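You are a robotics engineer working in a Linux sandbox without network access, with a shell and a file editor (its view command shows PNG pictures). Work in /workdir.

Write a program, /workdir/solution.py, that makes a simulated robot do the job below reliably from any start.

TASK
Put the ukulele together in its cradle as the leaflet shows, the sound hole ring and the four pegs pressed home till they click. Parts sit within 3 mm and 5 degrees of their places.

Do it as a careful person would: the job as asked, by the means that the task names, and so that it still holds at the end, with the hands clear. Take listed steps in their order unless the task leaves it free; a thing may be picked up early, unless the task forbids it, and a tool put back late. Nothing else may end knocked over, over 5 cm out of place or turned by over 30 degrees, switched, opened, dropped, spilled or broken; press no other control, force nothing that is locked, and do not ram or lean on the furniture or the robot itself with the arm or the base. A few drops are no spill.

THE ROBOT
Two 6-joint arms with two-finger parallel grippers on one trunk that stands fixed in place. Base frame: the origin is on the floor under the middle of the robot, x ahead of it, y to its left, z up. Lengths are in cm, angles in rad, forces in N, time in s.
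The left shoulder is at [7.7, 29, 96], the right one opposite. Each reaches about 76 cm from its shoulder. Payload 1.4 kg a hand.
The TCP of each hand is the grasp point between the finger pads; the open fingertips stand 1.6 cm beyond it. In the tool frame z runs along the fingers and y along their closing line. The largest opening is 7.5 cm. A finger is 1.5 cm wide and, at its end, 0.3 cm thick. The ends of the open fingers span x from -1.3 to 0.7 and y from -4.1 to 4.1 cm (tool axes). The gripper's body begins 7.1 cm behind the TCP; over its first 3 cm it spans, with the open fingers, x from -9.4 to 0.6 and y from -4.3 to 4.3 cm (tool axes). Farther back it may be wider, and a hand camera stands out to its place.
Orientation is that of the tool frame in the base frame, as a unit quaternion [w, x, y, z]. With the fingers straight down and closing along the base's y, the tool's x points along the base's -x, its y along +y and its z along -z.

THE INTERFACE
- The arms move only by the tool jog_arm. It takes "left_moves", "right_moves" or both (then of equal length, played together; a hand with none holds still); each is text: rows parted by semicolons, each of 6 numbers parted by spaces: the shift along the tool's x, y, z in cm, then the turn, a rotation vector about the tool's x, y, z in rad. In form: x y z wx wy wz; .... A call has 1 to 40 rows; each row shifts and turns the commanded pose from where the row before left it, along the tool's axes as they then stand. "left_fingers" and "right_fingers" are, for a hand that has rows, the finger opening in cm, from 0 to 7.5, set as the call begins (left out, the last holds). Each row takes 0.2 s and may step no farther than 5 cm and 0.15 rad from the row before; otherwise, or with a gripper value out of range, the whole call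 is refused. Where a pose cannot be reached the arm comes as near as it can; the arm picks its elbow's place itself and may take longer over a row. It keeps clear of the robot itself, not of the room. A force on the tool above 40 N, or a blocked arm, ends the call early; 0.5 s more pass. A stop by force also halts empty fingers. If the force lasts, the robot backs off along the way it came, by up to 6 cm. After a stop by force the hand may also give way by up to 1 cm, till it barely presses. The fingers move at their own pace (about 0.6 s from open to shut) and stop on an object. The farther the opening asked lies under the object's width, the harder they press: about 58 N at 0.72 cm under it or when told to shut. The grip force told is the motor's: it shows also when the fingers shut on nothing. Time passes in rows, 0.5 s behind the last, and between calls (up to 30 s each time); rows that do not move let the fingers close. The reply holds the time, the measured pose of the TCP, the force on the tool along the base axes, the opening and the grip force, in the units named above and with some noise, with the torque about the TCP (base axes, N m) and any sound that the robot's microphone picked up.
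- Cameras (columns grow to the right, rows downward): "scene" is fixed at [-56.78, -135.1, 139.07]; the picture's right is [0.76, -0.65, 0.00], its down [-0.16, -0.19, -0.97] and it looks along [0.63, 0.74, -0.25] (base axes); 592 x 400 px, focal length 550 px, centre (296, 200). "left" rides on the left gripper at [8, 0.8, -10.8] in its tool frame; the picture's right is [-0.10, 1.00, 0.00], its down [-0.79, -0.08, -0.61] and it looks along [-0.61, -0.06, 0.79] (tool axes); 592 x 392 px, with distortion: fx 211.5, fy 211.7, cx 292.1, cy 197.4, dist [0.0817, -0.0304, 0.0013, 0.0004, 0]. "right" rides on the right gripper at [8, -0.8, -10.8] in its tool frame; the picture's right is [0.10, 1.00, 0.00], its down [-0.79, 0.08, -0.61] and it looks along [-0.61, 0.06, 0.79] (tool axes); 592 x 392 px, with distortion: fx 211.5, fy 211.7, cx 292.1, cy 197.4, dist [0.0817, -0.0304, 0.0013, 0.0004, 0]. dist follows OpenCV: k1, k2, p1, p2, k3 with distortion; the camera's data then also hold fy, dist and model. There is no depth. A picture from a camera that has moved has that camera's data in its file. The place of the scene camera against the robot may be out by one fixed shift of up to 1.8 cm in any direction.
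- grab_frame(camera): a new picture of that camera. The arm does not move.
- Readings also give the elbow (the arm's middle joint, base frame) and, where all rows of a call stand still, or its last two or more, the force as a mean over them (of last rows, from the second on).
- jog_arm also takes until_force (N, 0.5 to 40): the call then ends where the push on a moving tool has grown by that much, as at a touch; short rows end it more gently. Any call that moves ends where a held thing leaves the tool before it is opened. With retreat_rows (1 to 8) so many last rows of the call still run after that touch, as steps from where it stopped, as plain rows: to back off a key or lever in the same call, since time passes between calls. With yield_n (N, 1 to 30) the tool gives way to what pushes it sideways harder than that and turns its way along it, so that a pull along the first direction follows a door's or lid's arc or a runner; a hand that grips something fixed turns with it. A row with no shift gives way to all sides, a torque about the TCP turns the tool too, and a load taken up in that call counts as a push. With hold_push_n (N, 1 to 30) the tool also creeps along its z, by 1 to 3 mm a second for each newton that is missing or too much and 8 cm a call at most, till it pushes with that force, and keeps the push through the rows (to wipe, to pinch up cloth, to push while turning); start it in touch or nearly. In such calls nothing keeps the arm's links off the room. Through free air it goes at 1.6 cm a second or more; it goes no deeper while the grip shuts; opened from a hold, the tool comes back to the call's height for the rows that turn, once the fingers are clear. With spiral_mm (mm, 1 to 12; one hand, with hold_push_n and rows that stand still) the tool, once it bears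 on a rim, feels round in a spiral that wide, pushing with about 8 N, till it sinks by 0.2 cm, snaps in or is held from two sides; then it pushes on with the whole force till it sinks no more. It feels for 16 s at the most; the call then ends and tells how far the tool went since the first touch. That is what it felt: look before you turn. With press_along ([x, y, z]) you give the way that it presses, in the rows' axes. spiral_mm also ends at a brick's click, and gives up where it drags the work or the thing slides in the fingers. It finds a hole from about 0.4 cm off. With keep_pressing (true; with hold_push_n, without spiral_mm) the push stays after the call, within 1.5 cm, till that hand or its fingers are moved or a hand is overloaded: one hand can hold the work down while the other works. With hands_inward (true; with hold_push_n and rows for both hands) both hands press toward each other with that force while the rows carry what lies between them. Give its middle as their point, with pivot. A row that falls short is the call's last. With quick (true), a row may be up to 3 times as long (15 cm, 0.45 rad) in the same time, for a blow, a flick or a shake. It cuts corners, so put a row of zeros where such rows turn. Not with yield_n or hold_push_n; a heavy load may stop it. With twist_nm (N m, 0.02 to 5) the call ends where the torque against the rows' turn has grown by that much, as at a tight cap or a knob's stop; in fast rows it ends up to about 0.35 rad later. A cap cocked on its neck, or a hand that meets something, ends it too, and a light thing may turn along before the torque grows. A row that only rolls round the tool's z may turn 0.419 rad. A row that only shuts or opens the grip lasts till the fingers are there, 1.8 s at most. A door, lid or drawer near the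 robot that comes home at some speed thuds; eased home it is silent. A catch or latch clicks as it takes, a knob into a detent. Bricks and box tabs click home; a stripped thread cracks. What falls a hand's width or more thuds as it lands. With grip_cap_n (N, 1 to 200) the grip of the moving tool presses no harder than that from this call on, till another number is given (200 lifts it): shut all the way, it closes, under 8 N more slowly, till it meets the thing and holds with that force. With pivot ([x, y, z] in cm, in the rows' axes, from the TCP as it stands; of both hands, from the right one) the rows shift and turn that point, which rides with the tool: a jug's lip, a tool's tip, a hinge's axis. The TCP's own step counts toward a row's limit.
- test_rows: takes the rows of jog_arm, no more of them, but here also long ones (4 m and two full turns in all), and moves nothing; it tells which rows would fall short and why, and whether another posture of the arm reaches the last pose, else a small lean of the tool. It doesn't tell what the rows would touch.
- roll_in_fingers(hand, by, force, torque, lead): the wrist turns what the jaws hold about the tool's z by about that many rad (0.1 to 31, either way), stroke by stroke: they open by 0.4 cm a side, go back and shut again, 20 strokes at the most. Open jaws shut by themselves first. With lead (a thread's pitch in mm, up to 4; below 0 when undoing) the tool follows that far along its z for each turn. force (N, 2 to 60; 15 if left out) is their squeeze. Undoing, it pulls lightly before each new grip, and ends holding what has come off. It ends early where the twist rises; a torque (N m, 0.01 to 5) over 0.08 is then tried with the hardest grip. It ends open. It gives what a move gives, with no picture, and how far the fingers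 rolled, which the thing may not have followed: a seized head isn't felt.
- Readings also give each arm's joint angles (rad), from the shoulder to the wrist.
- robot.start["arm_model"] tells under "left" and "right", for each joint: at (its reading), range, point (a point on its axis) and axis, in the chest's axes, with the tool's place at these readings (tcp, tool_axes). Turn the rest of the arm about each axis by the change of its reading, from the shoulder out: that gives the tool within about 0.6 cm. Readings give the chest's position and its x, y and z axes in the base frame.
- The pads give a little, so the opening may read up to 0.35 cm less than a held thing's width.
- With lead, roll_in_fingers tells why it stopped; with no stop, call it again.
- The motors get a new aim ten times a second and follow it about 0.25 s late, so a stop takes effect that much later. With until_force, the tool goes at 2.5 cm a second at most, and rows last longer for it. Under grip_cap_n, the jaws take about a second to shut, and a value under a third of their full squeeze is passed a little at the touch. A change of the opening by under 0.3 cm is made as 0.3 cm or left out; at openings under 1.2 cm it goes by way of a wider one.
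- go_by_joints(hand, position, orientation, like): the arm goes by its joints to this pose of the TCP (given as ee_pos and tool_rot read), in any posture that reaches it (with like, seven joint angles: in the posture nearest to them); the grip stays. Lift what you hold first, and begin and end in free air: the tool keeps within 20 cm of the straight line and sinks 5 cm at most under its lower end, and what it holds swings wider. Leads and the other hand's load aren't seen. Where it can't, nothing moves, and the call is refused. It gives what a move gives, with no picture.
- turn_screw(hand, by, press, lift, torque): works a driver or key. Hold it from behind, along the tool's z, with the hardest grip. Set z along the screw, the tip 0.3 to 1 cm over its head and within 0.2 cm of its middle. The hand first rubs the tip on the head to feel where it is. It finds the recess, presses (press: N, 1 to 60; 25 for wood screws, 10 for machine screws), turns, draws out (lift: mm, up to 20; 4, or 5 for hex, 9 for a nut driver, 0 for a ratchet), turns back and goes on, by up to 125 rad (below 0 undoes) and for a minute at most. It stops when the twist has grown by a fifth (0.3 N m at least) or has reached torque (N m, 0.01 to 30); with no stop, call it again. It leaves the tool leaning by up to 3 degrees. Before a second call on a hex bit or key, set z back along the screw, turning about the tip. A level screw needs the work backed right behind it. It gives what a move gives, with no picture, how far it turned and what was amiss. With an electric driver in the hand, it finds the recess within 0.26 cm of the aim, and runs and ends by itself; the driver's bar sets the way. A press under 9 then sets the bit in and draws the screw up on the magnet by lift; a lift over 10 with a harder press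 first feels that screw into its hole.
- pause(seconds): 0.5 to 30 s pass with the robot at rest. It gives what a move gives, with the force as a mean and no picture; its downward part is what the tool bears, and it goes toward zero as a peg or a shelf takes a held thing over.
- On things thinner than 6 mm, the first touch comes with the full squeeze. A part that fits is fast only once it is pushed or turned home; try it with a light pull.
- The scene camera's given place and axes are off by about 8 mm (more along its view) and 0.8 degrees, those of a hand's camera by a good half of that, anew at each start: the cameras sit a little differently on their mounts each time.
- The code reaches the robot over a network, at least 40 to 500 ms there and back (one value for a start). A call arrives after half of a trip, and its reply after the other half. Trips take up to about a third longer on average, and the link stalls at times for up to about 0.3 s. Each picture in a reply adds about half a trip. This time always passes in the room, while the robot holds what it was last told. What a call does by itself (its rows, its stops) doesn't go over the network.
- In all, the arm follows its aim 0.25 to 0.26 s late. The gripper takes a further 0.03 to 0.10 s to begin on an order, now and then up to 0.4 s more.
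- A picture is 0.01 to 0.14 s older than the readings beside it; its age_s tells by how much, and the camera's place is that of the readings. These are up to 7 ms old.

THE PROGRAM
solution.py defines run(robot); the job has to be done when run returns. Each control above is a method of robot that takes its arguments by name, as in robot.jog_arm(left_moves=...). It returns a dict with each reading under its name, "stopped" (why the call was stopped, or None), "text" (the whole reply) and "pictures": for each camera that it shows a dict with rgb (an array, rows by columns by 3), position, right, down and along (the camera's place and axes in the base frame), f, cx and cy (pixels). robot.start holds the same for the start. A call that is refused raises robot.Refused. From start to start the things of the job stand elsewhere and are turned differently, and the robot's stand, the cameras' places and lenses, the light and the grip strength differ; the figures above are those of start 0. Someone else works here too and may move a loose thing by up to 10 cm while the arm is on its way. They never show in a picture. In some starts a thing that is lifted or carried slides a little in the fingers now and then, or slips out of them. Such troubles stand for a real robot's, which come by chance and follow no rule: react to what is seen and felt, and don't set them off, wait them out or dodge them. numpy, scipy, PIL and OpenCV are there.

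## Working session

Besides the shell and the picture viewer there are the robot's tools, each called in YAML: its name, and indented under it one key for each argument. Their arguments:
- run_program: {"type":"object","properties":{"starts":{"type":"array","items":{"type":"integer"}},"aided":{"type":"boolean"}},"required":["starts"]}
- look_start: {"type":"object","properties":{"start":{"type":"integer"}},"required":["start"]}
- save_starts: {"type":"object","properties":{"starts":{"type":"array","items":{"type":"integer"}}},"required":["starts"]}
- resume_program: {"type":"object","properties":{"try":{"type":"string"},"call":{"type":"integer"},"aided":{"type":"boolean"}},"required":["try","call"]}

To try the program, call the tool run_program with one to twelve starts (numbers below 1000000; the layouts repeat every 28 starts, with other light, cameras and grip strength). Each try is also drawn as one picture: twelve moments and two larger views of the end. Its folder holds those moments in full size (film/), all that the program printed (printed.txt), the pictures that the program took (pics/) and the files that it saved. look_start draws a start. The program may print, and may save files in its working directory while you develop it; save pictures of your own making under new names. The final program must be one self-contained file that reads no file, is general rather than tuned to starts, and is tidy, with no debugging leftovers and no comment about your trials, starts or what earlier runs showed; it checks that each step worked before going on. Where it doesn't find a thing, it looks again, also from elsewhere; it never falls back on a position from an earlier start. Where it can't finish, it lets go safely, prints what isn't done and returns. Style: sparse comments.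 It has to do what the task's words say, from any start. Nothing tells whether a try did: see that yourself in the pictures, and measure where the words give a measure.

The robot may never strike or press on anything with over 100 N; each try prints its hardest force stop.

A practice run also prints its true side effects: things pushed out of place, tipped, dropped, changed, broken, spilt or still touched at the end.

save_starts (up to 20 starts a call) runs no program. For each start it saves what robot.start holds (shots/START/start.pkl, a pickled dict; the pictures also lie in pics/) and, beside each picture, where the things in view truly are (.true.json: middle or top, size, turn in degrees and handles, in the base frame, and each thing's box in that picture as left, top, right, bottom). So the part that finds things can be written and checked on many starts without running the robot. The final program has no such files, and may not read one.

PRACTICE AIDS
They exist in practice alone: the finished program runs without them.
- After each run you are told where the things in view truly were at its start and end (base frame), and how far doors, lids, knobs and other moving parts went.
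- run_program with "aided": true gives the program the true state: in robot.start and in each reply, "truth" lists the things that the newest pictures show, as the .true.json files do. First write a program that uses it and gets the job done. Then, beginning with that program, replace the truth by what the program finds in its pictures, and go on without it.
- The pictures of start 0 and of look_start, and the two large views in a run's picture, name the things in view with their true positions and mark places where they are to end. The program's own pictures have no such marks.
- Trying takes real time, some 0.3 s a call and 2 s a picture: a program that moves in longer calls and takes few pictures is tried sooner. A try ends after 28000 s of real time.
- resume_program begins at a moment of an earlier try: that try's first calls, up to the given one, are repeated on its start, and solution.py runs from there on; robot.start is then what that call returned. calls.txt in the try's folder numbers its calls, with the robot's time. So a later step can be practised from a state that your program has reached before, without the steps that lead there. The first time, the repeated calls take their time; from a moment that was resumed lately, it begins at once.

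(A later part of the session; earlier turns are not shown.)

View /workdir/runs/049_start74/film.png

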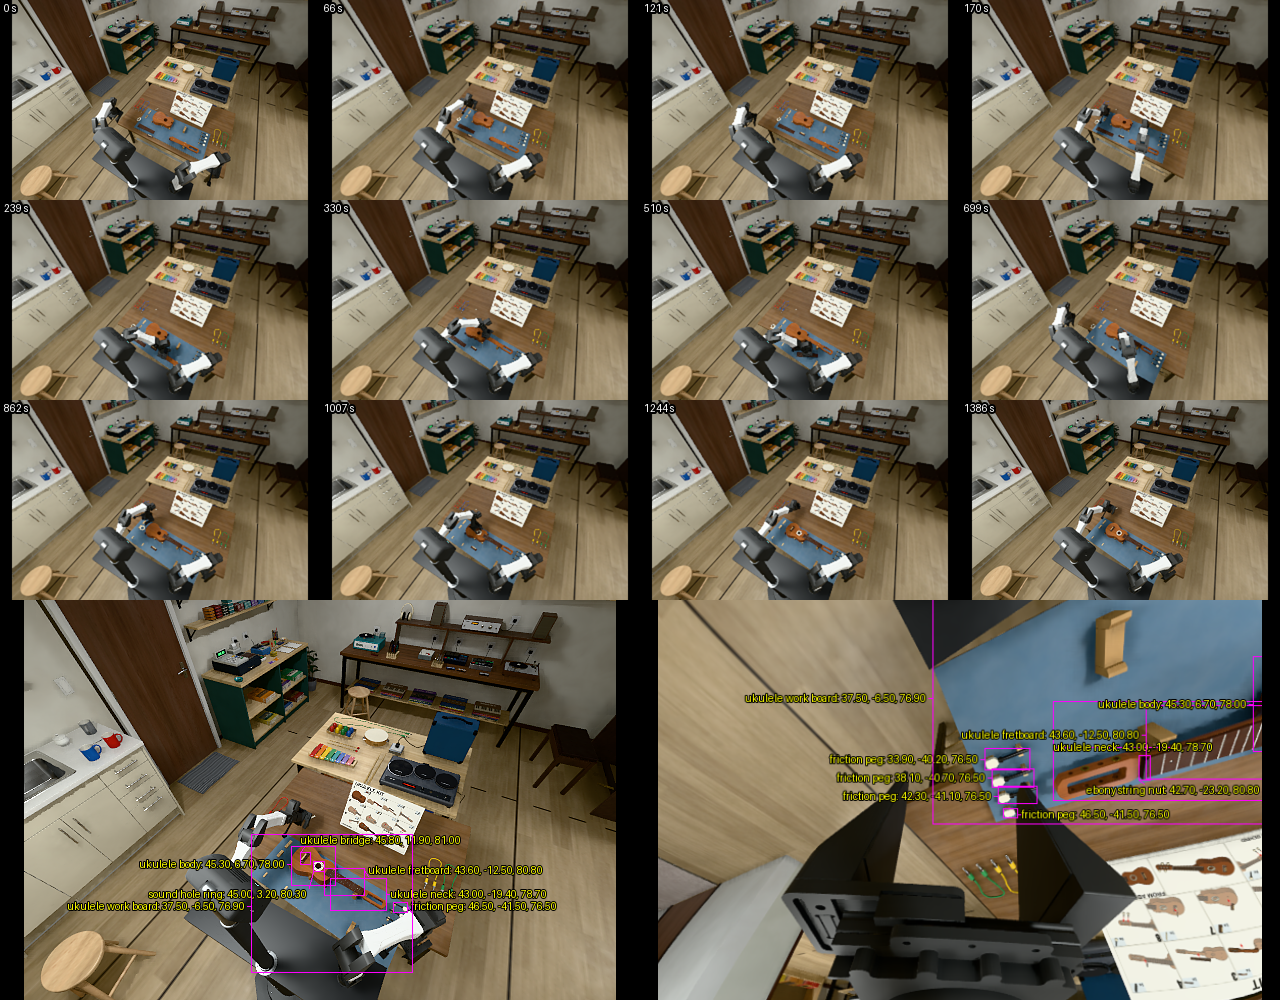

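```bash
cd /workdir/runs; for d in 049*; do s=$(stat -c %W $d); e=$(find $d -type f -printf '%T@\n' | sort -n | tail -1 | cut -d. -f1); echo "$d $(date -d @$s +%d_%H:%M) $(( (e-s)/60 ))min"; done; sed -n 1076,1106p 049_start74/log.txt | cut -c1-230; cd ../dev; sed -n 1,178p src/i_hands.py
```

```text
049_start35 28_05:54 57min
049_start36 28_05:54 37min
049_start44 28_05:54 33min
049_start74 28_05:54 32min
ROUTE saddle 4.28 left lean/tilt [-45.00   0.00] [-0.66  0.00  2.16] [28.58 19.42 -0.35] True
travel left (np.int64(4), 0, 3) [23.10 18.83  4.15]
look left 0.70 [-0.04  0.01  0.01 -0.01 -0.03  0.02] saddle 0.73 29
  snap 88
look left 0.74 [ 0.01 -0.01 -0.00 -0.00  0.01  0.00] saddle 0.78 27
  snap 89
  settle 0 0.31
  settle 1 0.06
  adv 1.58 0 0.00 [0.02 0.05 0.03] [26.96 19.43  1.24] [-0.46 -0.23 -0.01] T[45.3, 6.7, 78.0] y-95.0 t0
  adv 1.17 0.45 0.03 [0.01 0.01 0.02] [27.30 19.39  1.00] [ 0.11 -0.12 -0.04] T[45.3, 6.7, 78.0] y-95.0 t0
  adv 0.71 0.45 0.02 [-0.00  0.03 -0.01] [27.66 19.42  0.71] [0.20 0.13 0.15] T[45.3, 6.7, 78.0] y-95.0 t0
  adv 0.26 0.45 0.02 [0.04 0.02 0.06] [28.07 19.42  0.51] [-0.00  0.06 -0.03] T[45.3, 6.7, 78.0] y-95.0 t0
  adv -0.03 0.26 -0.01 [0.00 0.04 0.00] [28.27 19.43  0.30] [-0.07  0.12 -0.03] T[45.3, 6.7, 78.0] y-95.0 t0
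  settle 0 0.20
  settle 1 0.10
  settle 2 0.08
gripped saddle 0.30 0.00 [-0.08  0.07 -0.08  0.19  0.23 -0.25]
look left 0.60 [0.00 0.00 0.00 0.00 0.00 0.00] saddle 0.06 20
  held [-0.01 -0.01  0.00  0.04  0.17  0.32] [28.02 19.80  1.36] [-0.54 34.68] T[76.6, 24.7, 74.1] y58.0 t90 T[45.3, 6.7, 78.0] y-95.0 t0
  refit saddle 0.06 0.02 0.75
  snap 90
TROUBLE fill the saddle is not where it was
find saddle 0.91 [29.26 21.13 -0.73]
travel left (np.int64(4), 3, 0) [22.12 20.45  5.86]
look left 0.60 [0.00 0.00 0.00 0.00 0.00 0.00]
  snap 91
find saddle 0.99 [29.38 21.01 -0.78]
travel left (np.int64(4), 0, 0) [23.45 17.87 10.02]
look left 0.86 [ 0.02  0.00  0.01 -0.00  0.04  0.01] saddle 0.96 22
  snap 92
TROUBLE fill the saddle cannot be taken
# ---------------------------------------------------------------- handling

# Where a part is pressed on, how far the fingers are open for that, and the force.
PRESSES = dict(neck=((0, .7, 0), .6, 12), fretboard=((0, -7, .56), 2, 5), nut=((0, 0, 1.1), 1.5, 3), ring=((0, 0, .32), 4.35, 18),
               bridge=((0, .6, .9), 2, 6), saddle=((0, 0, 1.1), 1.5, 3))
# Places across a peg hole to try.
POKES = ((0, 0), (0, .18), (0, -.18), (.2, .05), (-.2, .05), (.15, .32), (-.15, .32), (.2, -.25), (-.2, -.25))
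THREADED, SPANNED, BINDING = 3.55, 3.22, 2.94  # how far from home a peg stays in its hole, fits between the fingers, and needs force
LIGHT, FIRMER, HEAVY = .35, .6, 1.3  # loads for feeling, as the cm by which they would bend the arm
DIPS = dict(ring=8 * DEG, saddle=5 * DEG)
DEEP = 2.6  # a neck that is no farther from home than this would lift the body with it


class Fit:
    """A held part on its way into a seat."""

    def __init__(self, arm, seat, turn):
        self.arm, self.part, self.seat, self.turn = arm, arm.held, seat, turn
        self.tilt, self.pivot = 0 * Z, seat.probes.mean(0)

    @property
    def probes(self):
        return apply(self.part.T, self.seat.probes)

    def goal(self, short=0., off=0 * Z, twist=0.):
        """The tool's pose with the part so far short of its place, beside it, tilted and twisted."""
        twisted = turned_about(self.pivot, rot(self.tilt + twist * Z))
        return moved(self.seat.T @ twisted @ self.turn @ inv(self.part.T), off - short * self.seat.way)

    def left(self):
        return self.arm.short_of(self.goal(), self.probes, self.seat.way)

    def off(self):
        return (apply(self.arm.T, self.probes) - apply(self.goal(self.left()), self.probes)).mean(0)

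    def hover(self, clearance, off=0 * Z, tolerance=.04, tries=8):
        self.arm.settle(self.goal(self.seat.entry + clearance, off), self.probes, self.seat.way, tolerance, tries)

    def advance(self, short, off, **options):
        return self.arm.advance(self.goal(short, off), self.probes, self.seat.way, **options)

    def touch_down(self, height, off):
        """Lowers the part lightly onto what lies about so high over its place."""
        self.hover(.4 + 2 * norm(self.tilt), off, .06)
        self.advance(height + .25 + 2 * norm(self.tilt), off, stride=.2, patience=1.)
        self.advance(-.3, off, stride=.2, patience=.4, most=.6)
        self.bear()
        return self.left()

    def bear(self, depth=LIGHT):
        self.arm.bear(self.probes.mean(0), depth)

    def wipe(self, way, beyond, most, until=lambda: False, off=0 * Z, steer=.7):
        """Slides the part over what it bears on, till it is caught or so far beyond its place."""
        return self.arm.wipe(self.goal(0, off + beyond * way), self.probes.mean(0), way, LIGHT, most, steer, until)

    def within_reach(self, tilt):
        """As much of a tilt as the arm can give the part."""
        tilted = copy.copy(self)
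        for tilted.tilt in (tilt, .7 * tilt, .4 * tilt, 0 * tilt):
            if leeway(self.arm.joints(np.array([tilted.goal(), tilted.goal(self.seat.entry + .7)]))).min() > -.02:
                break
        return tilted.tilt

    def tip(self, tilt, depth=LIGHT):
        """Changes the part's tilt while it bears on its seat."""
        before, turn, self.tilt = self.goal(), norm(tilt - self.tilt), tilt
        self.bear(depth)
        if turn:
            self.arm.follow([before @ step(share * gap(before, self.goal())) for share in np.linspace(0, 1, 2 + int(turn / .025))])
            self.bear(depth)

    def twist(self, stride, count, until=lambda: False):
        """Turns the part to and fro, by so many strides of so many degrees, under the load that it bears."""
        stops = stride * DEG * np.r_[0:count, count:-count:-1, -count:1]
        for a, b in zip(stops, stops[1:]):
            if until():
                return
            self.arm.follow([self.goal(twist=angle) for angle in np.linspace(a, b, 4)])
            log('  twist', b / DEG, self.left(), self.off(), truth(self.part)) #DEV

    def back_out(self, clearance):
        self.arm.relax()
        self.arm.line(moved(self.arm.T, (self.left() - self.seat.entry - clearance) * self.seat.way), .5)


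class Hands(Scene):
    """The moves that touch things."""

    def take_hold(self, arm, T, width, name, on_floor=False):
        way, near = T[:3, 2], moved(T, .3 * on_floor * Z)
        arm.exit = -3.5 * way
        arm.settle(backed(near, 1.6), FINGERTIPS, way, .08)
        if arm.advance(near, FINGERTIPS, way, stride=.45) and arm.short_of(near, FINGERTIPS, way) > .3:
            raise Trouble('the fingers met something beside the %s' % name)
        arm.relax()
        arm.settle(near, FINGERTIPS, 0 * way, .08, 10)
        if on_floor:
            arm.advance(T, FINGERTIPS, -Z, .4, .15, patience=.5, most=.7)
        arm.grip(0)
        log('gripped', name, width, arm.opening, gap(T, arm.T) * (1, 1, 1, 57, 57, 57)) #DEV
        arm.relax()
        return width - .5 < arm.opening < width + .3

    def pick(self, arm, part, grasp, hole=None):
        grasps = GRASPS[part.name]
        G, span, planned = grasps.approach[grasp], grasps.span[grasp], part.T @ grasps.approach[grasp]
        self.travel(arm, backed(planned, HOVER), opening_for(span, GAP + .4))
        part.loosen(.3, 3)
        view = self.look(arm, part)
        if part.name == 'bridge':
            self.face(part, view)
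        if part.name == 'ring':
            part.T = min((part.T @ turn for turn in SYMMETRIES['ring']), key=lambda T: norm(gap(planned, T @ G)[3:]))
        change = gap(planned, part.T @ G)
        if norm(change[:3]) > 1.2 or norm(change[3:]) > 10 * DEG:
            raise Trouble('the %s lies otherwise than planned' % part.name)
        part.tried.append((arm, grasp))
        arm.line(backed(part.T @ G, 2), opening=opening_for(span))
        self.look(arm, part, *[self.neck] * bool(hole))
        if hole:
            part.T = hole.hanging(part)
        if not self.take_hold(arm, part.T @ G, grasps.width[grasp], part.name, grasps.up[grasp, 2] == 0):
            self.lose(part)
            raise Trouble('the %s was missed' % part.name)
        tip = pose(FINGERTIPS[0])
        slip = gap(tip, inv(arm.T) @ part.T @ G @ tip) * (1, 0, 1, 0, 1, 0)
        part.T, part.riding, part.flat, arm.held = tip @ step(slip) @ inv(grasps.T[grasp] @ tip), True, False, part
        part.cov, part.not_at, part.handled, arm.exit = part.doubt(.04, 1.5), [], True, 3 * Z

    def lift(self, arm):
        arm.retreat(moved(arm.T, 2.8 * Z), .8)
        arm.exit = None
        self.look(arm, arm.held)

    def leave(self, arm):
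        """Opens the fingers a little and draws them back."""
        arm.relax()
        T, part, arm.exit = arm.T, arm.held, -3.5 * arm.T[:3, 2]
        arm.grip(min(arm.opening + 1, 7.5))
        if part:
            part.T, part.riding, part.flat, arm.held = T @ part.T, False, False, None
            part.cov = part.doubt(.12, 2.5)
        arm.retreat(backed(arm.T, 2), .6)
        arm.retreat(moved(backed(arm.T, 2), Z), 1.5, max(arm.opening, 4))
        arm.exit = None

    def put_down(self, arm, spot):
        part = arm.held
        self.travel(arm, moved(spot @ inv(part.T), 2 * Z))
        if part.found:
            self.look(arm, part)
        arm.exit = 3 * Z
        arm.advance(spot @ inv(part.T), FINGERTIPS, -Z, .2, .35, patience=.6)
        early = arm.short_of(spot @ inv(part.T), FINGERTIPS, -Z) > 1.2
        if early and apply(arm.T, FINGERTIPS[0])[2] > 1.5:
            raise Trouble('the %s cannot be put down there' % part.name)
        self.leave(arm)
        if early or part.name == 'peg' and lies_on_side(part):
            self.lose(part)
            self.find(part)
            return
        if part.name != 'peg':
            middle, yaw = apply(spot, part.middle), rotvec(part.T[:3, :3] @ spot[:3, :3].T)[2]
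            part.T = moved(turned_about(middle, rot(yaw * Z)) @ spot, (part.place - middle) * (1, 1, 0))
            part.flat, part.cov = part.name != 'neck', part.doubt((.15, .15, .03), (.3, .3, 2.5))
        self.look(arm, part)

    def lay_aside(self, arm):
        space, part = self.space(), arm.held
        spots, cost = free_spots(part, space, laid(self.placed(arm)))
        tool = spots @ inv(part.T)
        if not len(cost):
            raise Trouble('there is no room for the %s' % part.name)
        cost = cost + strain(arm, [tool, backed(tool, 4)]).clip(0, 10) + 50 * (leeway(arm.joints(tool)) < 0)
        cost += CRAMPED[space.room(arm, moved(tool, .3 * Z), min(arm.opening + 1, 7.5))].clip(0, 30)
        cost += .03 * norm(tool[:, :3, 3] - arm.T[:3, 3]) + self.random.uniform(0, 1, len(cost))
        self.put_down(arm, spots[cost.argmin()])
```

```bash
cd /workdir/dev && cat src/f_parts.py | sed -n 1,215p
```

```text
# ---------------------------------------------------------------- the kit

PADS = np.array([0, 0, 1.2])
THIN = ('nut', 'saddle', 'peg')
HALF_TURNS = [pose(turn=rot(np.pi * axis)) for axis in (0 * Z, Z, X, Y)]
RESTING = {kind: [rot(angle * DEG * X) for angle in dict(neck=[5], nut=[0, 90], saddle=[0, 90]).get(kind, [0])] for kind in SHAPES}
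# A peg lies on its rest, or its button has slid off to one side.
PEG_LIES = [np.eye(4)] + [turned_about(-1.2 * X, rot(side * 8 * DEG * Z) @ rot(-6 * DEG * Y) @ rot(side * 72 * DEG * X)) for side in (-1, 1)]
HOLDERS = dict(neck=[pose((-16.5, -17.95, NECK_DEPTH))], fretboard=[pose((-18, 19.41, .8))], nut=[pose((-3.5, 20.5, .75))],
               saddle=[pose((4, 20.5, .75))], peg=[pose((x, -44.4, 1.6), rot(np.pi / 2 * Z)) @ T for T in PEG_LIES for x in PEG_RESTS])
NUT_TILT = 8 * DEG * X
SYMMETRIES = dict(ring=[pose(turn=rot(a * DEG * Z)) for a in range(0, 360, 15)], peg=HALF_TURNS[::2], nut=HALF_TURNS[:2], saddle=HALF_TURNS[:2])


class Part(Thing):
    def __init__(self, kind):
        super().__init__(kind, SHAPES[kind])
        self.found, self.flat, self.handled, self.seat = False, False, False, None
        self.last_seen, self.not_at, self.tried, self.put_off = None, [], [], 0
        self.middle = (self.shape.low + self.shape.high) / 2

    def doubt(self, shift, turn, upright=True):
        """Covariance of the pose from deviations about the part's middle, in the axes it is given in or its own."""
        R = self.T[:3, :3].T if upright else np.eye(3)
        A = np.block([[R, np.cross(np.eye(3), self.middle) @ R], [np.zeros((3, 3)), R]])
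        return A @ spread(shift, turn) @ A.T

    def loosen(self, shift, turn):
        """Allows for a move; a part that lies flat can only slide."""
        freedom = .08 if self.flat else 1
        self.cov = self.cov + self.doubt((shift, shift, shift * freedom), (turn * freedom, turn * freedom, turn))

    def slide(self, shift, turn):
        """Covariance of the pose of a part that may have slid between the pads."""
        R = self.T[:3, :3].T
        A = np.block([[R, R @ np.cross(np.eye(3), PADS - self.T[:3, 3])], [np.zeros((3, 3)), R]])
        return A @ spread((shift, .03, shift), (.6, turn, .6)) @ A.T

    def expect(self, watched):
        """Allows for what the part may have done since the last picture."""
        if self.riding:
            self.cov = self.slide(.08, 2.5) if self.masked else self.slide(.04, .35) if self.name == 'peg' else self.cov + self.slide(.1, 4)
        elif self.name == 'body':
            self.move_to(step(.7 * gap(np.eye(4), self.T) * (1, 1, 0, 0, 0, 1)))
            self.cov = spread((.1, .1, .01), (.03, .1, 1)) if watched else spread((.05, .05, .01), (.03, .05, .2))
        elif self.seat:
            yaw = np.clip(gap(self.seat.T, self.T)[5], -3 * DEG, 3 * DEG)
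            self.move_to(self.seat.T @ pose(turn=rot(yaw * Z)))
            self.cov = spread((.04, .08, .03), (.2, .6, 2) if watched else (.15, .5, .3))
        else:
            self.loosen(*((.1, 1.) if watched else (.02, .2)))

    @property
    def masked(self):
        """Whether it is held so that the fingers hide too much of it for a wide search."""
        return self.riding and (self.name == 'nut' or self.name == 'saddle' and abs(self.T[1, 0]) > .7)

    @property
    def points(self):
        return apply(self.T, self.shape.points)

    @property
    def place(self):
        return apply(self.T, self.middle)

    def floor(self):
        """The height of the board or the table, if all of the part is over one of them."""
        over = (abs(self.points[:, :2] - (-6.5, -14)) < (16, 40)).all(1)
        return 0 if over.all() else None if over.any() else TABLE_Z


# How far a part may seem off its place, along the seat's axes and in degrees: to be home, and to be on its way there.
HOME = dict(fretboard=(.4, .45, .22, 3), nut=(.16, .3, .2, 10), bridge=(.35, .35, .22, 4), saddle=(.35, .3, .2, 8))
STARTED = dict(neck=(1, .6, 3, 9), fretboard=(.25, .3, .42, 3), nut=(1.6, .25, .4, 12), ring=(.3, .3, .75, 7),
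               bridge=(.25, .25, .42, 5), saddle=(.25, .2, .4, 8), peg=(4.5, .8, .8, 20))


class Seat:
    """Where a part belongs on its carrier. It goes in along `way` and engages `entry` cm before it is home.
    `probes` are the points of the part that have to meet. `felt` tells that it was felt or heard to go home."""

    def __init__(self, kind, carrier, T, entry, probes, way=-Z):
        self.kind, self.carrier, self.local, self.entry = kind, carrier, T, entry
        self.probes, self.local_way = np.array(probes, float), way
        self.part, self.felt, self.presses = None, False, 0

    @property
    def T(self):
        return self.carrier.T @ self.local

    @property
    def way(self):
        return self.T[:3, :3] @ self.local_way

    def turn_of(self, T):
        """Of the ways round that the part may sit, the nearest to a pose."""
        return min(SYMMETRIES.get(self.kind, [np.eye(4)]), key=lambda turn: norm(gap(self.T @ turn, T)[3:]))

    def misfit(self, part):
        """How far a part's middle is off its place along the seat's axes, and by how many degrees it is turned."""
        angles = gap(self.T @ self.turn_of(part.T), part.T)[3:] * (1, 1, self.kind != 'ring')
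        return np.r_[apply(inv(self.T), part.place) - part.middle, norm(angles) / DEG]

    def holds(self, part, limits=STARTED):
        return (abs(self.misfit(part)) < limits[self.kind]).all()

    def hanging(self, peg):
        """The pose of a peg that sits in this hole as deep as it seems to, drooping a little."""
        left = -self.misfit(peg)[0]
        droop = np.interp(left, (2.2, 2.85, 3.3), (1, 5, 9)) * DEG
        return self.T @ turned_about(-3.8 * X, rot(-droop * Y)) @ pose(-left * X) @ self.turn_of(peg.T)


def seats_of(body, neck, bridge):
    """In the leaflet's order."""
    seats = [Seat('neck', body, pose((0, -12, TOP)), NECK_DEPTH, [(0, 0, -NECK_DEPTH), (0, 1.5, -NECK_DEPTH)]),
             Seat('fretboard', neck, pose(), .52, [(0, y, 0) for y in NECK_PINS]),
             Seat('nut', neck, pose((0, np.mean(GROOVE), -.32)), .84, [(-1.8, 0, 0), (1.8, 0, 0)]),
             Seat('ring', body, pose((0, SOUND_HOLE_Y, TOP)), .78, [(0, 0, -.78)]),
             Seat('bridge', body, pose((0, BRIDGE_PIN[1], TOP)), .52, [(-BRIDGE_PIN[0], 0, 0), (BRIDGE_PIN[0], 0, 0)]),
             Seat('saddle', bridge, pose((0, -.51, .3)), .5, [(-2.2, 0, 0), (2.2, 0, 0)])]
    for k in (0, 2, 1, 3):
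        T = pose((0, PEG_HOLES[k], PEG_HOLE_Z)) @ HALF_TURNS[k % 2] @ pose((4.38 - HEAD_HALF) * X)
        seats.append(Seat('peg', neck, T, 4.38, [(0, 0, 0)], X))
    return seats


class Grasps:
    """Poses of the tool in a part's axes, with the part's width between the pads, a cost, the part's axis that
    points up, and whether the grasp serves to fit the part. The hand may approach askew, with a wider span:
    the closing fingers then turn a light part in line."""

    def __init__(self, kind):
        self.rows = []
        getattr(self, kind)()
        self.T, self.approach, self.width, self.span, self.cost, self.up, self.final = map(np.array, zip(*self.rows))

    def add(self, centre, closing, width, height, bite, cost=0., tilts=(0,), tilt_cost=0., up=Z, final=True, watch=None,
            skew=np.eye(4), spare=0.):
        """Grasps across a section of the part; the fingers end `bite` below its top, lean about
        their closing line and may be tilted about the part's length. The camera should stand toward `watch`."""
        pad = np.array([(x, 0, z) for z in np.linspace(-1, 1.5, 26) for x in np.linspace(-.6 - .86 * (1.5 - z), .6, 15)])
        for y, tilt, lean in itertools.product((closing, -closing), sorted({s * t for t in tilts for s in (-1, 1)}), np.arange(-60, 61, 7.5)):
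            B = np.array([np.cross(up, y), y, -up]).T @ rot(tilt * DEG * X)
            c, s, turned = np.cos(tilt * DEG), abs(np.sin(tilt * DEG)), pad @ rot(lean * DEG * Y).T
            depth = turned[:, 2] - turned[:, 2].max() + bite
            shift = (-turned[(depth > 0) & (depth < height), 0].mean(), 0, (width * s - height * c) / 2 + bite - turned[:, 2].max())
            T = pose(centre + B @ shift, B @ rot(lean * DEG * Y))
            unseen = 0 if watch is None else max(9 - (apply(T, (8, 0, -10.8)) - centre) @ watch, 0)
            across, total = width * c + height * s, cost + tilt_cost * abs(tilt) + (lean / 55) ** 2 + .2 * unseen
            self.rows.append((T, skew @ T, across, across + spare, total, up, final))

    def neck(self):
        for y in (-2, -3, -4.5, -6, -9, -12):
            self.add((0, y, -.35), X, 4.4 + .044 * y, .7, 1.2, .25 * abs(y + 2), (0, 7), .12, watch=Y)

    def fretboard(self):
        for y in (-2.5, -5, -7.5, -10, -12.5):
            self.add((0, y, .26), X, 4.38 + .046 * y, .52, .38, .1 * abs(y + 7.5), (0, 7), .08)

    def strip(self, length, thickness, bite):
        middle = itertools.product([0], (0, 15, -15, 30, -30), (0, 12, -12, 24, -24, 36, -36))
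        ends = itertools.product((length / 3, -length / 3), (0, 15, -15), (24, -24, 36, -36))
        for x, yaw, tilt in (*middle, *ends):
            self.add((x, 0, .55), Y, thickness, 1.1, bite, .08 * abs(yaw) + .06 * abs(tilt), final=not x,
                     skew=turned_about((x, 0, .75), rot(yaw * DEG * Z) @ rot(tilt * DEG * X)), spare=.025 * abs(yaw) + .006 * abs(tilt))
        self.add((0, 0, .55), X, length, 1.1, .6, 1., final=length > 4)
        for up, flip in itertools.product((Y, -Y), (0, np.pi)):
            for yaw in (0, 8, -8):
                self.add((0, 0, .92), X, length, thickness, thickness - .02, 1. + .15 * abs(yaw), up=up, final=False,
                         skew=turned_about(.55 * Z, rot((flip + yaw * DEG) * Y)), spare=.02 * abs(yaw))
        for up, yaw in itertools.product((Y, -Y), (0, 15, -15, 30, -30)):
            self.add((0, 0, .55), Z, 1.1, thickness, thickness - .02, 1. + .08 * abs(yaw), up=up, final=False,
                     skew=turned_about(.55 * Z, rot(yaw * DEG * Y)), spare=.025 * abs(yaw))

    def nut(self):
        self.strip(3.6, .51, .27)

    def saddle(self):
        self.strip(4.4, .3, .42)

    def ring(self):
        for a in range(0, 180, 15):
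            self.add((0, 0, .16), rot(a * DEG * Z)[0], 5.6, .32, .6)

    def bridge(self):
        self.add((0, 0, .4), Y, 2.18, .8, .62)
        self.add((0, 0, .4), X, 6.8, .8, .62, 2.)
        for x in (-1.6, 1.6):
            self.add((x, 0, .4), Y, 2.18, .8, .62, .6)

    def peg(self):
        self.add((-6.3, 0, 0), Y, 1.9, .64, .62)
        self.add((-3.1, 0, 0), Y, .65, .65, .62, 3., (0, 12, 24, 36), .02, final=False)
        for up, tilt in itertools.product((Y, -Y), (0, 15, -15, 30, -30)):
            self.add((-6.3, 0, 0), Z, .63, 1.9, .65, 1. + .03 * abs(tilt), up=up, final=False,
                     skew=pose(turn=rot(tilt * DEG * X)), spare=.025 * abs(tilt))


GRASPS = {kind: Grasps(kind) for kind in SHAPES if kind != 'body'}
```

```bash
cd /workdir/dev && cat src/g_space.py; grep -n -i 'saddle' ../runs/049_start35/log.txt | cut -c1-200 | head -70
```

```text
# ---------------------------------------------------------------- room to move

CELL, CORNER, GRID = .1, np.array([-45, -80]), (800, 1350)
MARGINS, TRUNK = (.1, .2, .4, .8), (16, 24)
# The leaflet, and the leads that lie on either side of the board: x, y and height.
KEEP_OUT = ((15.5, 19, -46, 9, 4), (19, 30, -46, 9, 25), (-1.2, 30, 29.7, 55, .4), (-1.2, 30, -80, -57.6, .4))


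def cells(points):
    i, j = np.moveaxis(((points[..., :2] - CORNER) / CELL).astype(int), -1, 0)
    return np.clip(i, 0, GRID[0] - 1), np.clip(j, 0, GRID[1] - 1)


def stamp(heights, shape, T):
    corners = apply(T, shape.points)
    (i0, i1), (j0, j1) = cells(np.array([corners.min(0) - .3, corners.max(0) + .5]))
    plan = np.stack(np.meshgrid(np.arange(i0, i1), np.arange(j0, j1), indexing='ij'), -1)
    eye = corners.mean(0) + 300 * Z
    rays = np.c_[(plan.reshape(-1, 2) + .5) * CELL + CORNER - eye[:2], np.full(plan.size // 2, -300.)]
    depth = shape.cast(apply(inv(T), eye), rays @ T[:3, :3])[0].reshape(plan.shape[:2])
    heights[i0:i1, j0:j1] = np.maximum(heights[i0:i1, j0:j1], eye[2] - 300 * depth)


def fill(heights, outline, z):
    cv2.fillConvexPoly(heights, np.int32((outline - CORNER) / CELL)[:, ::-1].copy(), float(z))


def fixed_heights():
    heights = np.full(GRID, TABLE_Z, np.float32)
    fill(heights, rectangle(-22.5, 9.5, -54, 26), 0)
    for name, shape in [*FIXTURES.items(), ('body', SHAPES['body'])]:
        if name not in ('table', 'board'):
            stamp(heights, shape, np.eye(4))
    return heights


def hand_points():
    """Points on the fingertips and on the rest of the hand; the fourth number is the side that they open to."""
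    def finger(levels):
        for z, side in itertools.product(levels, (-1, 1)):
            back, thick = (np.interp(z, (-5.5, -1.13, 1.49), values) for values in ((-6.25, -2.84, -.58), (2.56, .73, .26)))
            yield from ((x, side * y, z, side) for x in np.linspace(back, .62, 3 if z > -2 else 4) for y in (0, thick))

    carriers = [(x, side * 3.3, z, side) for x in (-9, -6, -3, .9) for z in (-6, -9) for side in (-1, 1)]
    palm = [(x, y, z, 0) for x in (-9.4, -4, .9) for y in (-4.7, -1.6, 1.6, 4.7) for z in (-7, -10)]
    camera = [(x, y, z, 0) for x, z in ((4, -11), (7, -10), (9, -9.8), (10.4, -11.4), (10, -13)) for y in (-2, 0, 2)]
    return np.array(list(finger((1.49, .9, .1)))), np.array([*finger((-1.13, -2.5, -4, -5.5)), *carriers, *palm, *camera])


FIXED_HEIGHTS = fixed_heights()
TIPS, HULL = hand_points()


class Space:
    """The heights of all that is in the way, widened by several margins."""

    def __init__(self, placed, table):
        self.heights = FIXED_HEIGHTS.copy()
        for *sides, z in KEEP_OUT:
            fill(self.heights, apply(table, level(rectangle(*sides), 0))[:, :2], z)
        for shape, T in placed:
            stamp(self.heights, shape, T)
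        widened = lambda r: cv2.dilate(self.heights, np.ones((2 * round(r / CELL) + 1,) * 2, np.uint8))
        self.fine = [widened(r) - .04 for r in MARGINS]
        self.coarse = [widened(3 * r) + 1.5 * r for r in MARGINS]

    @staticmethod
    def clear(maps, points):
        """How many of the margins each set of points keeps."""
        where = cells(points)
        return sum((points[..., 2] > m[where]).all(-1) for m in maps)

    def room(self, arm, T, opening, load=np.zeros((0, 3))):
        place = lambda p: p @ np.swapaxes(T[:, :3, :3], 1, 2) + T[:, None, :3, 3]
        opened = lambda p: place(p[:, :3] + np.multiply.outer(opening * np.ones(len(T)) / 2, np.outer(p[:, 3], Y)))
        wrist = place(-TOOL[None])
        ahead = unit((wrist - shoulder(arm.side) - arm.errors[:3]) * (1, 1, 0))
        ahead = unit(np.cross(np.cross(T[:, None, :3, 2], ahead), T[:, None, :3, 2]))
        motors = [wrist + reach * ahead + 4 * d for reach in (0, 6) for d in (-Z, X, -X, Y, -Y)]
        hull = np.concatenate([opened(HULL), *motors], 1)
        at_trunk = (abs(hull[..., :2] - arm.errors[:2]) < TRUNK).all(-1).any(-1)
        return np.minimum(self.clear(self.fine, np.concatenate([opened(TIPS), place(load)], 1)), self.clear(self.coarse, hull)) * ~at_trunk


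# ---------------------------------------------------------------- planning

GAP, HOVER = .6, 5.5
FINGERTIPS, TIP = np.array([(0, 0, 1.2)]), np.array([.6, 0, 1.49])
# Fixtures by which a hand can hold the board: the fingertips' place, the width, a cost.
HANDLES = dict(left=[((x, 20.5, .25), 1.6, cost) for x, cost in ((-4.6, .1), (-3.5, 0), (-2.4, .1), (2.8, .3), (4, .3))] + [((-18, 19.5, .2), 1., .8)],
               right=[((x, -27, z), 2.09, .2 * abs(x)) for x in (-1.5, 0, 1.5) for z in (1.8, 2.6)] + [((-16.5, -33, 1.), 2.04, 0)] +
                     [((x + .5, -45.62, .25), .84, -1.5) for x in PEG_RESTS[:2]])
HAND_LINES = (20, -27)
CRAMPED = np.array([np.inf, 2.2, 1, .3, 0])
Route = collections.namedtuple('Route', 'cost arm grasp target')


def opening_for(width, gap=GAP):
    return np.minimum(width + 2 * gap, 7.5)


def strain(arm, poses, checks=()):
    """Cost of holding each of many stacks of tool poses; infinite out of reach or in collision."""
    slack = np.min([leeway(arm.joints(T)) for T in poses], 0)
    cost = np.where(slack > .02, 14 * np.maximum(.35 - slack, 0) ** 2, np.inf)
    for space, T, opening in checks:
        able = np.isfinite(cost)
        cost[able] += CRAMPED[space.room(arm, T[able], np.broadcast_to(opening, cost.shape)[able])] / len(checks)
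    return cost


def strain_lying(arm, grasps, chosen, T, space=None, taking=True):
    """Cost of the chosen grasps on a part that lies at T (one pose or many)."""
    tool = T[..., None, :, :] @ (grasps.approach if taking else grasps.T)[chosen]
    checks = [(space, backed(tool, d), opening_for(grasps.span[chosen])) for d in ((0, 1.2) if space else ())]
    return strain(arm, [tool, backed(tool, HOVER), moved(tool, 2.5 * Z)], checks)


def strain_seated(arm, seat, space):
    """For each grasp, the least cost of fitting the part with it, and the part's turn in the seat for that."""
    grasps, turns = GRASPS[seat.kind], np.array(SYMMETRIES.get(seat.kind, [np.eye(4)]))
    tool = (seat.T @ turns)[:, None] @ grasps.T
    ends = [moved(tool, -d * seat.way) for d in (dict(ring=.6, peg=.9).get(seat.kind, .28), seat.entry + 1)]
    opening = opening_for(grasps.width, .35)
    leant = (seat.T @ pose(turn=rot(NUT_TILT * (seat.kind == 'nut'))) @ turns)[:, None] @ grasps.T
    cost = strain(arm, [tool, leant, ends[1], backed(ends[0], 3)], [(space, T, opening) for T in ends])
    cost[:, ~grasps.final] = np.inf
    return cost.min(0), turns[cost.argmin(0)]


def free_spots(part, space, turn):
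    """Poses in which the part can be put down on the board, and what it costs that they are cramped."""
    points = (part.shape.points - part.middle) @ turn.T
    height = -points[:, 2].min()
    spots = np.array([pose((x, y, height), rot(a * DEG * Z) @ turn) @ pose(-part.middle)
                      for x in np.arange(-19, -8, 2) for y in np.arange(-40, 23, 3) for a in range(0, 360, 30)])
    points = part.shape.points[::1 + len(points) // 150] @ np.swapaxes(spots[:, :3, :3], 1, 2) + spots[:, None, :3, 3]
    on_board = (abs(points[..., :2] - (-13.75, -14)) < (7.75, 39)).all((1, 2))
    room = space.clear(space.coarse, points + 1.25 * Z) * (space.clear(space.fine, points + .1 * Z) == 4) * on_board
    return spots[room > 0], CRAMPED[room[room > 0]] / 2


def lies_on_side(part):
    return part.name in THIN and abs(part.T[2, 2]) < .6


def laid(part):
    """How a part is turned when it is put down. A peg held on edge is leant, so that it topples when let go."""
    angle = np.sign(part.T[2, 1]) * (60 if part.name == 'peg' else 90) * DEG
    return rot(angle * X) if lies_on_side(part) else RESTING[part.name][0]


def plan(arms, part, seat, space, later=None):
    """The best next move of a part: into its seat, or to a spot on the board from which that is easier.

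    With `later`, the arms as they will stand to the board when the part is fitted, it is always to a spot.
    """
    grasps = GRASPS[part.name]
    on_floor = part.points[:, 2].min() < .3
    usable = (grasps.up @ part.T[2, :3] > .6) & (on_floor | (part.T[2, 2] < .97) | (grasps.span == grasps.width))
    if part.name == 'nut' and not on_floor:
        usable &= grasps.width < 3  # by its ends it would take the fretboard along
    upright = np.flatnonzero(usable)
    take, fit, routes = {}, {}, [Route(np.inf, None, None, None)]
    for arm, fitter in zip(arms, later or arms):
        tried = sum(1.2 * (norm(grasps.approach - grasps.approach[k]).sum(1) < 1.2) for other, k in part.tried if other is arm)
        take[arm] = np.full(len(grasps.T), np.inf)
        take[arm][upright] = (grasps.cost + tried)[upright] + strain_lying(arm, grasps, upright, part.T, space)
        cost, turns = strain_seated(fitter, seat, space)
        k = (take[arm] + cost).argmin()
        routes += [] if later else [Route(take[arm][k] + cost[k], arm, k, (seat, turns[k]))]
        fit[fitter] = cost + grasps.cost + np.where(grasps.up[:, 2] > .6, 0, np.inf)
    best = min(routes, key=lambda route: route.cost)
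    if best.cost < 3.5 or seat.holds(part) and (np.isfinite(best.cost) or part.name == 'peg'):
        return best

    def leg(costs, spots, space=None):
        table = np.full((len(spots), len(arms), len(grasps.T)), np.inf)
        for k, (arm, cost) in enumerate(costs.items()):
            chosen = np.argsort(cost)[:60]
            table[:, k, chosen] = cost[chosen] + strain_lying(arm, grasps, chosen, spots, space, False)
        return table.reshape(len(spots), len(arms) * len(grasps.T))

    ways = [(RESTING[part.name][0], fit)]
    if lies_on_side(part) and part.name == 'peg':
        ways = [(laid(part), fit)]
    elif lies_on_side(part):
        raising = (grasps.up @ part.T[2, :3] > .6) & (grasps.T[:, 2, 2] < -.75) & (grasps.width > 3) & (grasps.span == grasps.width)
        ways.append((laid(part), dict.fromkeys(arms, np.where(raising, 8, np.inf))))
    for turn, onward in ways:
        spots, extra = free_spots(part, space, turn)
        lying = spots @ pose(turn=turn.T) if part.name == 'peg' else spots
        extra = extra + 2.5 + .004 * norm(part.place - spots[:, :3, :3] @ part.middle - spots[:, :3, 3])
        first = np.argsort(extra + leg(take, spots).min(1) + leg(onward, lying).min(1).clip(0, 20))[:80]
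        put, total = leg(take, spots[first], space), extra[first] + leg(onward, lying[first], space).min(1).clip(0, 20)
        for spot, costs, rest in zip(spots[first], put, total):
            k, grasp = divmod(costs.argmin(), len(grasps.T))
            routes.append(Route(costs.min() + rest, arms[k], grasp, spot))
    return min(routes, key=lambda route: route.cost)


def vice(side, lean, aside, span, free, opening, height=.58):
    """The tool's pose, in the axes of a peg's seat, with one fingertip `free` beyond the drooping button and the other
    at a height over the shaft, in the slot of the head. `span` is the distance from the slot's wall to the button's end."""
    low = np.interp(span - BUTTON_TO_SLOT, (2.2, 2.9, 3.4), (.25, .62, 1))
    slope = np.arcsin((height / np.cos(lean * DEG) + low) / opening)
    R = rot(-slope * Y) @ np.array([side * Y, side * X, -Z]).T @ rot(lean * DEG * Y)
    return pose((BUTTON_TO_SLOT - 7.3 - span - free, 0, -low) + R @ (aside, side * opening / 2, -1.55), R)


def undoing(before, after):
    """The level move that takes a pair of points back to where they were."""
    turn = np.cross(unit(after[0] - after[1]), unit(before[0] - before[1]))
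    return pose(before.mean(0), rot(turn)) @ pose(-after.mean(0))


def plan_haul(arm, shifts, space):
    """The best hold on the board for sliding it along x by two shifts: its cost, shift, pose and width."""
    shift_at = np.poly1d(np.polyfit(HAND_LINES, shifts, 1))
    options = [(shift_at(place[1]), pose(place - R @ TIP, R), width, cost) for place, width, cost in HANDLES[arm.name]
               for R in (leaning(0, lean * DEG) for lean in range(10, 50, 5))]
    shifts, poses, widths, costs = map(np.array, zip(*options))
    ends = np.array([moved(T, shift * X) for T, shift in zip(poses, shifts)])
    costs = costs - 6 * poses[:, 2, 2] + strain(arm, [backed(T, d) for T in (poses, ends) for d in (0, 3)],
                                                [(space, T, opening_for(widths)) for T in (poses, backed(poses, 1.2))])
    return [values[costs.argmin()] for values in (costs, shifts, poses, widths)]
30:find saddle 0.34 None
34:find saddle 0.05 None
38:find saddle 0.25 None
42:find saddle 0 None
47:find saddle 0.01 None
52:find saddle 0.04 None
57:FOUND saddle False [14.44  8.17 -0.76]
734:find saddle 0.75 [-15.82 -10.98   0.15]
738:find saddle 0.36 None
742:find saddle 0.00 None
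746:find saddle 0 None
750:find saddle 0.84 [25.06  9.77 -0.35]
754:find saddle 0.91 [25.26  9.79 -0.35]
756:look left 0.85 [0.02 0.00 0.03 0.00 0.02 0.00] saddle 0.90 39
758:TROUBLE fill the saddle cannot be taken
760:look left 0.80 [-0.08 -0.16 -0.05  0.25  0.00  0.08] body 0.86 37 saddle 0.82 38
762:TROUBLE fill the saddle cannot be taken
763:ROUTE saddle 6.52 left lean/tilt [15.00  0.00] [-1.58  0.00  2.28] [25.20  9.68 -0.33] [-9.00 17.00  0.00]
765:look left 0.77 [-0.13  0.01 -0.03  0.05 -0.32  0.08] body 0.72 18 saddle 0.83 49
767:look left 0.92 [ 0.06 -0.15  0.02  0.05  0.05  0.06] body 1.00 11 saddle 0.94 59
792:gripped saddle 0.30 0.17 [ 0.21 -0.04  0.16 -0.72  1.03 -0.05]
793:look left 0.79 [-0.01 -0.04 -0.06  0.11 -0.06  0.02] saddle 0.83 24
797:look left 0.78 [ 0.26 -0.28 -0.10  0.66  0.47 -0.39] body 0.75 51 saddle 0.86 24
808:look left 0.76 [-0.10 -0.01  0.04 -0.00 -0.08 -0.03] body 1.00 25 saddle 0.44 38
809:  refit saddle 0.67 1.30 1.00
811:ROUTE saddle 0.02 left lean/tilt [-7.50  0.00] [-0.17  0.00  2.25] [-9.02 16.61  0.63] True
813:look left 0.83 [ 0.00  0.17  0.02 -0.34 -0.31  0.42] body 0.88 41 saddle 0.39 43
814:  refit saddle 0.39 0.74 1.00
816:look left 0.84 [ 0.01  0.03 -0.06 -0.01 -0.14  0.02] body 0.96 27 saddle 0.56 33
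817:  refit saddle 0.56 0.55 1.00
837:gripped saddle 0.30 0.00 [ 0.12 -0.15 -0.01  0.22  0.22 -0.34]
838:look left 0.86 [ 0.10  0.03  0.09 -0.07  0.05  0.00] body 0.89 34 saddle 0.05 21
840:  refit saddle 0.05 -0.07 0.51
842:TROUBLE fill the saddle is not where it was
843:find saddle 0.39 None
847:find saddle 0.01 None
851:find saddle 1.00 [-9.41 16.46  0.17]
855:find saddle 0.77 [ -1.09 -11.78   6.72]
859:find saddle 0.34 None
863:find saddle 0 None
867:find saddle 0 None
871:find saddle 0 None
875:find saddle 0.73 [ 0.54 -4.05  6.42]
879:find saddle 0 None
883:find saddle 0 None
887:find saddle 0.01 None
892:find saddle 0 None
896:find saddle 0.64 [-8.93 14.37  0.57]
901:find saddle 0.74 [-0.10 -3.45  6.36]
905:find saddle 0.01 None
909:find saddle 0.69 [ -1.54 -31.86   6.06]
913:find saddle 0 None
918:find saddle 0.18 None
922:find saddle 0.30 None
927:find saddle 0 None
931:find saddle 0 None
935:find saddle 0.11 None
939:find saddle 0 None
943:find saddle 0 None
947:find saddle 0.44 None
951:find saddle 0 None
955:find saddle 0 None
960:find saddle 0.52 [-1.43 -6.35  6.42]
964:find saddle 1.00 [-9.37 16.38  0.14]
969:find saddle 0.82 [ 0.13 -4.03  6.18]
973:find saddle 0.45 [ 29.64 -34.89  -0.76]
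978:find saddle 0.21 None
982:find saddle 0.02 None
987:find saddle 0.11 None
992:find saddle 0.18 None
```

```bash
cd /workdir/runs && sed -n 792,856p 049_start35/log.txt | cut -c1-200; sed -n 960,970p 049_start35/log.txt | cut -c1-200;  grep -n 'FOUND\|TROUBLE\|ROUTE' 049_start35/log.txt | sed -n '18,50p' | cut -c1-160; cat ../dev/mont.py
```

```text
gripped saddle 0.30 0.17 [ 0.21 -0.04  0.16 -0.72  1.03 -0.05]
look left 0.79 [-0.01 -0.04 -0.06  0.11 -0.06  0.02] saddle 0.83 24
  held [ 0.02 -0.01  0.02  0.10 -0.59  0.21] [24.72  9.77  0.77] [ -0.67 -33.11] T[75.7, 24.1, 75.6] y-27.0 t36 T[49.7, 16.7, 78.0] y-95.0 t0
  snap 70
travel left (np.int64(4), 6, 6) [-9.66 18.18  4.19]
look left 0.78 [ 0.26 -0.28 -0.10  0.66  0.47 -0.39] body 0.75 51 saddle 0.86 24
  held [ 0.02  0.01  0.04 -0.00 -0.88  0.03] [-8.33 16.95  2.84] [1.14 0.80] T[43.2, 34.1, 77.4] y-156.0 t8 T[49.7, 16.7, 78.0] y-95.0 t0
  snap 71
  adv 2.26 0 0.00 [ 0.65 -0.06  0.00] [-8.87 17.84  3.28] [ 0.96  1.13 -0.46] T[43.2, 34.1, 77.4] y-156.0 t8 T[49.7, 16.7, 78.0] y-95.0 t0
  adv 1.83 0.35 -0.09 [ 0.04 -0.25  0.00] [-9.48 17.64  2.84] [-0.18  0.68  0.03] T[42.6, 34.0, 77.0] y-156.0 t8 T[49.7, 16.7, 78.0] y-95.0 t0
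  adv 1.53 0.35 -0.04 [ 0.02 -0.04  0.00] [-9.50 17.86  2.54] [ 0.22 -0.01  0.13] T[42.6, 34.2, 76.7] y-156.0 t7 T[49.7, 16.7, 78.0] y-95.0 t0
  adv 1.10 0.35 -0.12 [-0.14  0.05  0.00] [-9.66 17.95  2.11] [-0.21 -0.00 -0.09] T[42.4, 34.3, 76.2] y-156.0 t7 T[49.7, 16.7, 78.0] y-95.0 t0
  adv 0.76 0.35 -0.10 [0.04 0.14 0.00] [-9.48 18.04  1.77] [0.25 0.02 0.04] T[42.6, 34.4, 75.9] y-156.0 t7 T[49.7, 16.7, 78.0] y-95.0 t0
  adv 0.53 0.35 0.02 [0.04 0.15 0.00] [-9.47 18.05  1.54] [ 0.24  0.01 -0.54] T[42.7, 34.4, 75.7] y-156.0 t7 T[49.7, 16.7, 78.0] y-95.0 t0
  adv 0.51 0.35 0.35 [ 0.05  0.15 -0.00] [-9.46 18.05  1.52] [0.35 0.02 0.29] T[42.6, 34.4, 75.7] y-156.0 t7 T[49.7, 16.7, 78.0] y-95.0 t0
  adv 0.48 0.70 0.67 [0.09 0.14 0.00] [-9.42 18.03  1.49] [-0.14  0.10  0.07] T[42.7, 34.4, 75.7] y-156.0 t7 T[49.7, 16.7, 78.0] y-95.0 t0
look left 0.76 [-0.10 -0.01  0.04 -0.00 -0.08 -0.03] body 1.00 25 saddle 0.44 38
  refit saddle 0.67 1.30 1.00
  snap 72
ROUTE saddle 0.02 left lean/tilt [-7.50  0.00] [-0.17  0.00  2.25] [-9.02 16.61  0.63] True
travel left (np.int64(4), 0, 0) [-9.41 17.43  7.77]
look left 0.83 [ 0.00  0.17  0.02 -0.34 -0.31  0.42] body 0.88 41 saddle 0.39 43
  refit saddle 0.39 0.74 1.00
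  snap 73
look left 0.84 [ 0.01  0.03 -0.06 -0.01 -0.14  0.02] body 0.96 27 saddle 0.56 33
  refit saddle 0.56 0.55 1.00
  snap 74
  settle 0 0.14
  settle 1 0.22
  settle 2 0.11
  settle 3 0.22
  settle 4 0.17
  settle 5 0.09
  adv 1.58 0 0.00 [ 0.05 -0.07  0.01] [-9.74 16.49  2.71] [ 0.09 -0.13  0.08] T[49.7, 16.7, 78.0] y-95.0 t0
  adv 1.10 0.45 -0.03 [0.22 0.08 0.00] [-9.55 16.59  2.22] [-0.31 -0.08  0.01] T[49.7, 16.7, 78.0] y-95.0 t0
  adv 0.68 0.45 -0.00 [ 0.04  0.06 -0.01] [-9.71 16.52  1.80] [ 0.16 -0.02 -0.33] T[49.7, 16.7, 78.0] y-95.0 t0
  adv 0.20 0.45 -0.03 [ 0.05 -0.17  0.02] [-9.67 16.23  1.35] [-0.15  0.08  0.30] T[49.7, 16.7, 78.0] y-95.0 t0
  adv -0.05 0.20 -0.08 [-0.03 -0.09  0.01] [-9.74 16.27  1.09] [-0.03  0.04  0.15] T[49.7, 16.7, 78.0] y-95.0 t0
  settle 0 0.16
  settle 1 0.13
  settle 2 0.10
  settle 3 0.27
  settle 4 0.25
  settle 5 0.21
  settle 6 0.10
gripped saddle 0.30 0.00 [ 0.12 -0.15 -0.01  0.22  0.22 -0.34]
look left 0.86 [ 0.10  0.03  0.09 -0.07  0.05  0.00] body 0.89 34 saddle 0.05 21
  held [ 0.01  0.06  0.00  0.13 -0.16 -2.21] [-9.83 16.36  3.36] [ 0.35 -0.71] T[42.0, 34.0, 75.0] y-140.0 t90 T[49.7, 16.7, 78.0] y-95.0 t0
  refit saddle 0.05 -0.07 0.51
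  snap 75
TROUBLE fill the saddle is not where it was
find saddle 0.39 None
travel left (np.int64(4), 0, 0) [-9.24 15.93 11.72]
look left 0.75 [-0.05 -0.01 -0.11 -0.27 -0.22 -0.00] body 0.71 184
  snap 76
find saddle 0.01 None
travel left (np.int64(4), 0, 0) [-10.01  21.42   7.31]
look left 0.75 [-0.04 -0.05 -0.07 -0.21  0.28 -0.03] body 0.69 118
  snap 77
find saddle 1.00 [-9.41 16.46  0.17]
travel left (np.int64(4), 0, 0) [-8.66 15.95 10.32]
look left 0.79 [ 0.28 -0.01  0.08 -0.02  0.20 -0.08] body 0.79 163
  snap 78
find saddle 0.77 [ -1.09 -11.78   6.72]
travel left (np.int64(4), 0, 0) [ -1.17 -12.40  16.23]
find saddle 0.52 [-1.43 -6.35  6.42]
travel right (np.int64(4), 0, 0) [-4.76 -9.26 10.89]
look right 0.66 [0.05 0.11 0.18 0.11 0.46 0.23] body 0.72 141 neck 0.68 70
  snap 104
find saddle 1.00 [-9.37 16.38  0.14]
travel right (np.int64(4), 0, 0) [-22.29 -60.97  24.02]
travel left (np.int64(4), 0, 0) [-5.22 16.78  9.15]
look left 0.75 [-0.26 -0.37 -0.25  0.60 -0.59 -0.12] body 0.76 151
  snap 105
find saddle 0.82 [ 0.13 -4.03  6.18]
travel left (np.int64(4), 0, 0) [ 1.34 -4.54 15.19]
762:TROUBLE fill the saddle cannot be taken
763:ROUTE saddle 6.52 left lean/tilt [15.00  0.00] [-1.58  0.00  2.28] [25.20  9.68 -0.33] [-9.00 17.00  0.00]
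811:ROUTE saddle 0.02 left lean/tilt [-7.50  0.00] [-0.17  0.00  2.25] [-9.02 16.61  0.63] True
842:TROUBLE fill the saddle is not where it was
1013:TROUBLE fill the saddle was not found
1063:ROUTE saddle 5.01 left lean/tilt [45.00  0.00] [0.00 1.35 1.58] [-9.33 16.48  0.15] [-11.00  20.00   0.00]
1104:ROUTE saddle 0.02 left lean/tilt [-7.50  0.00] [-0.17  0.00  2.25] [-11.03  19.84   0.55] True
1238:ROUTE saddle 0.67 left lean/tilt [-45.00   0.00] [-0.66  0.00  2.16] [0.17 4.68 6.80] True
1338:ROUTE peg 0.07 right lean/tilt [-15.00   0.00] [-6.61  0.00  1.30] [ -6.53 -47.92   1.62] True
1438:ROUTE peg 0.00 right lean/tilt [0.00 0.00] [-6.43  0.00  1.20] [ -2.37 -47.99   1.63] True
1531:ROUTE peg 0.07 right lean/tilt [-15.00   0.00] [-5.99  0.00  1.30] [  1.83 -47.94   1.65] True
1638:ROUTE peg 0.02 right lean/tilt [-7.50  0.00] [-6.09  0.00  1.27] [  6.01 -47.91   1.68] True
1729:TROUBLE fill the finger does not go into the slot
import sys, cv2, numpy as np
def mont(files, out, cols=3, scale=1.0, labels=None):
    ims=[cv2.imread(f) if isinstance(f,str) else f for f in files]
    ims=[cv2.resize(i,None,fx=scale,fy=scale,interpolation=cv2.INTER_CUBIC if scale>1 else cv2.INTER_AREA) for i in ims]
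    h=max(i.shape[0] for i in ims); w=max(i.shape[1] for i in ims)
    rows=(len(ims)+cols-1)//cols
    M=np.zeros((rows*h,cols*w,3),np.uint8)
    for k,i in enumerate(ims):
        r,c=divmod(k,cols); M[r*h:r*h+i.shape[0],c*w:c*w+i.shape[1]]=i
        l=labels[k] if labels else str(k)
        cv2.putText(M,l,(c*w+4,r*h+16),cv2.FONT_HERSHEY_SIMPLEX,0.5,(0,255,255),1)
    cv2.imwrite(out,M)
if __name__=='__main__':
    mont(sys.argv[4:],sys.argv[1],int(sys.argv[2]),float(sys.argv[3]),[f.split('/')[-1][:-4] for f in sys.argv[4:]])
def crop(f,x0,y0,x1,y1,s): return cv2.resize(cv2.imread(f)[y0:y1,x0:x1],None,fx=s,fy=s,interpolation=cv2.INTER_CUBIC)
```

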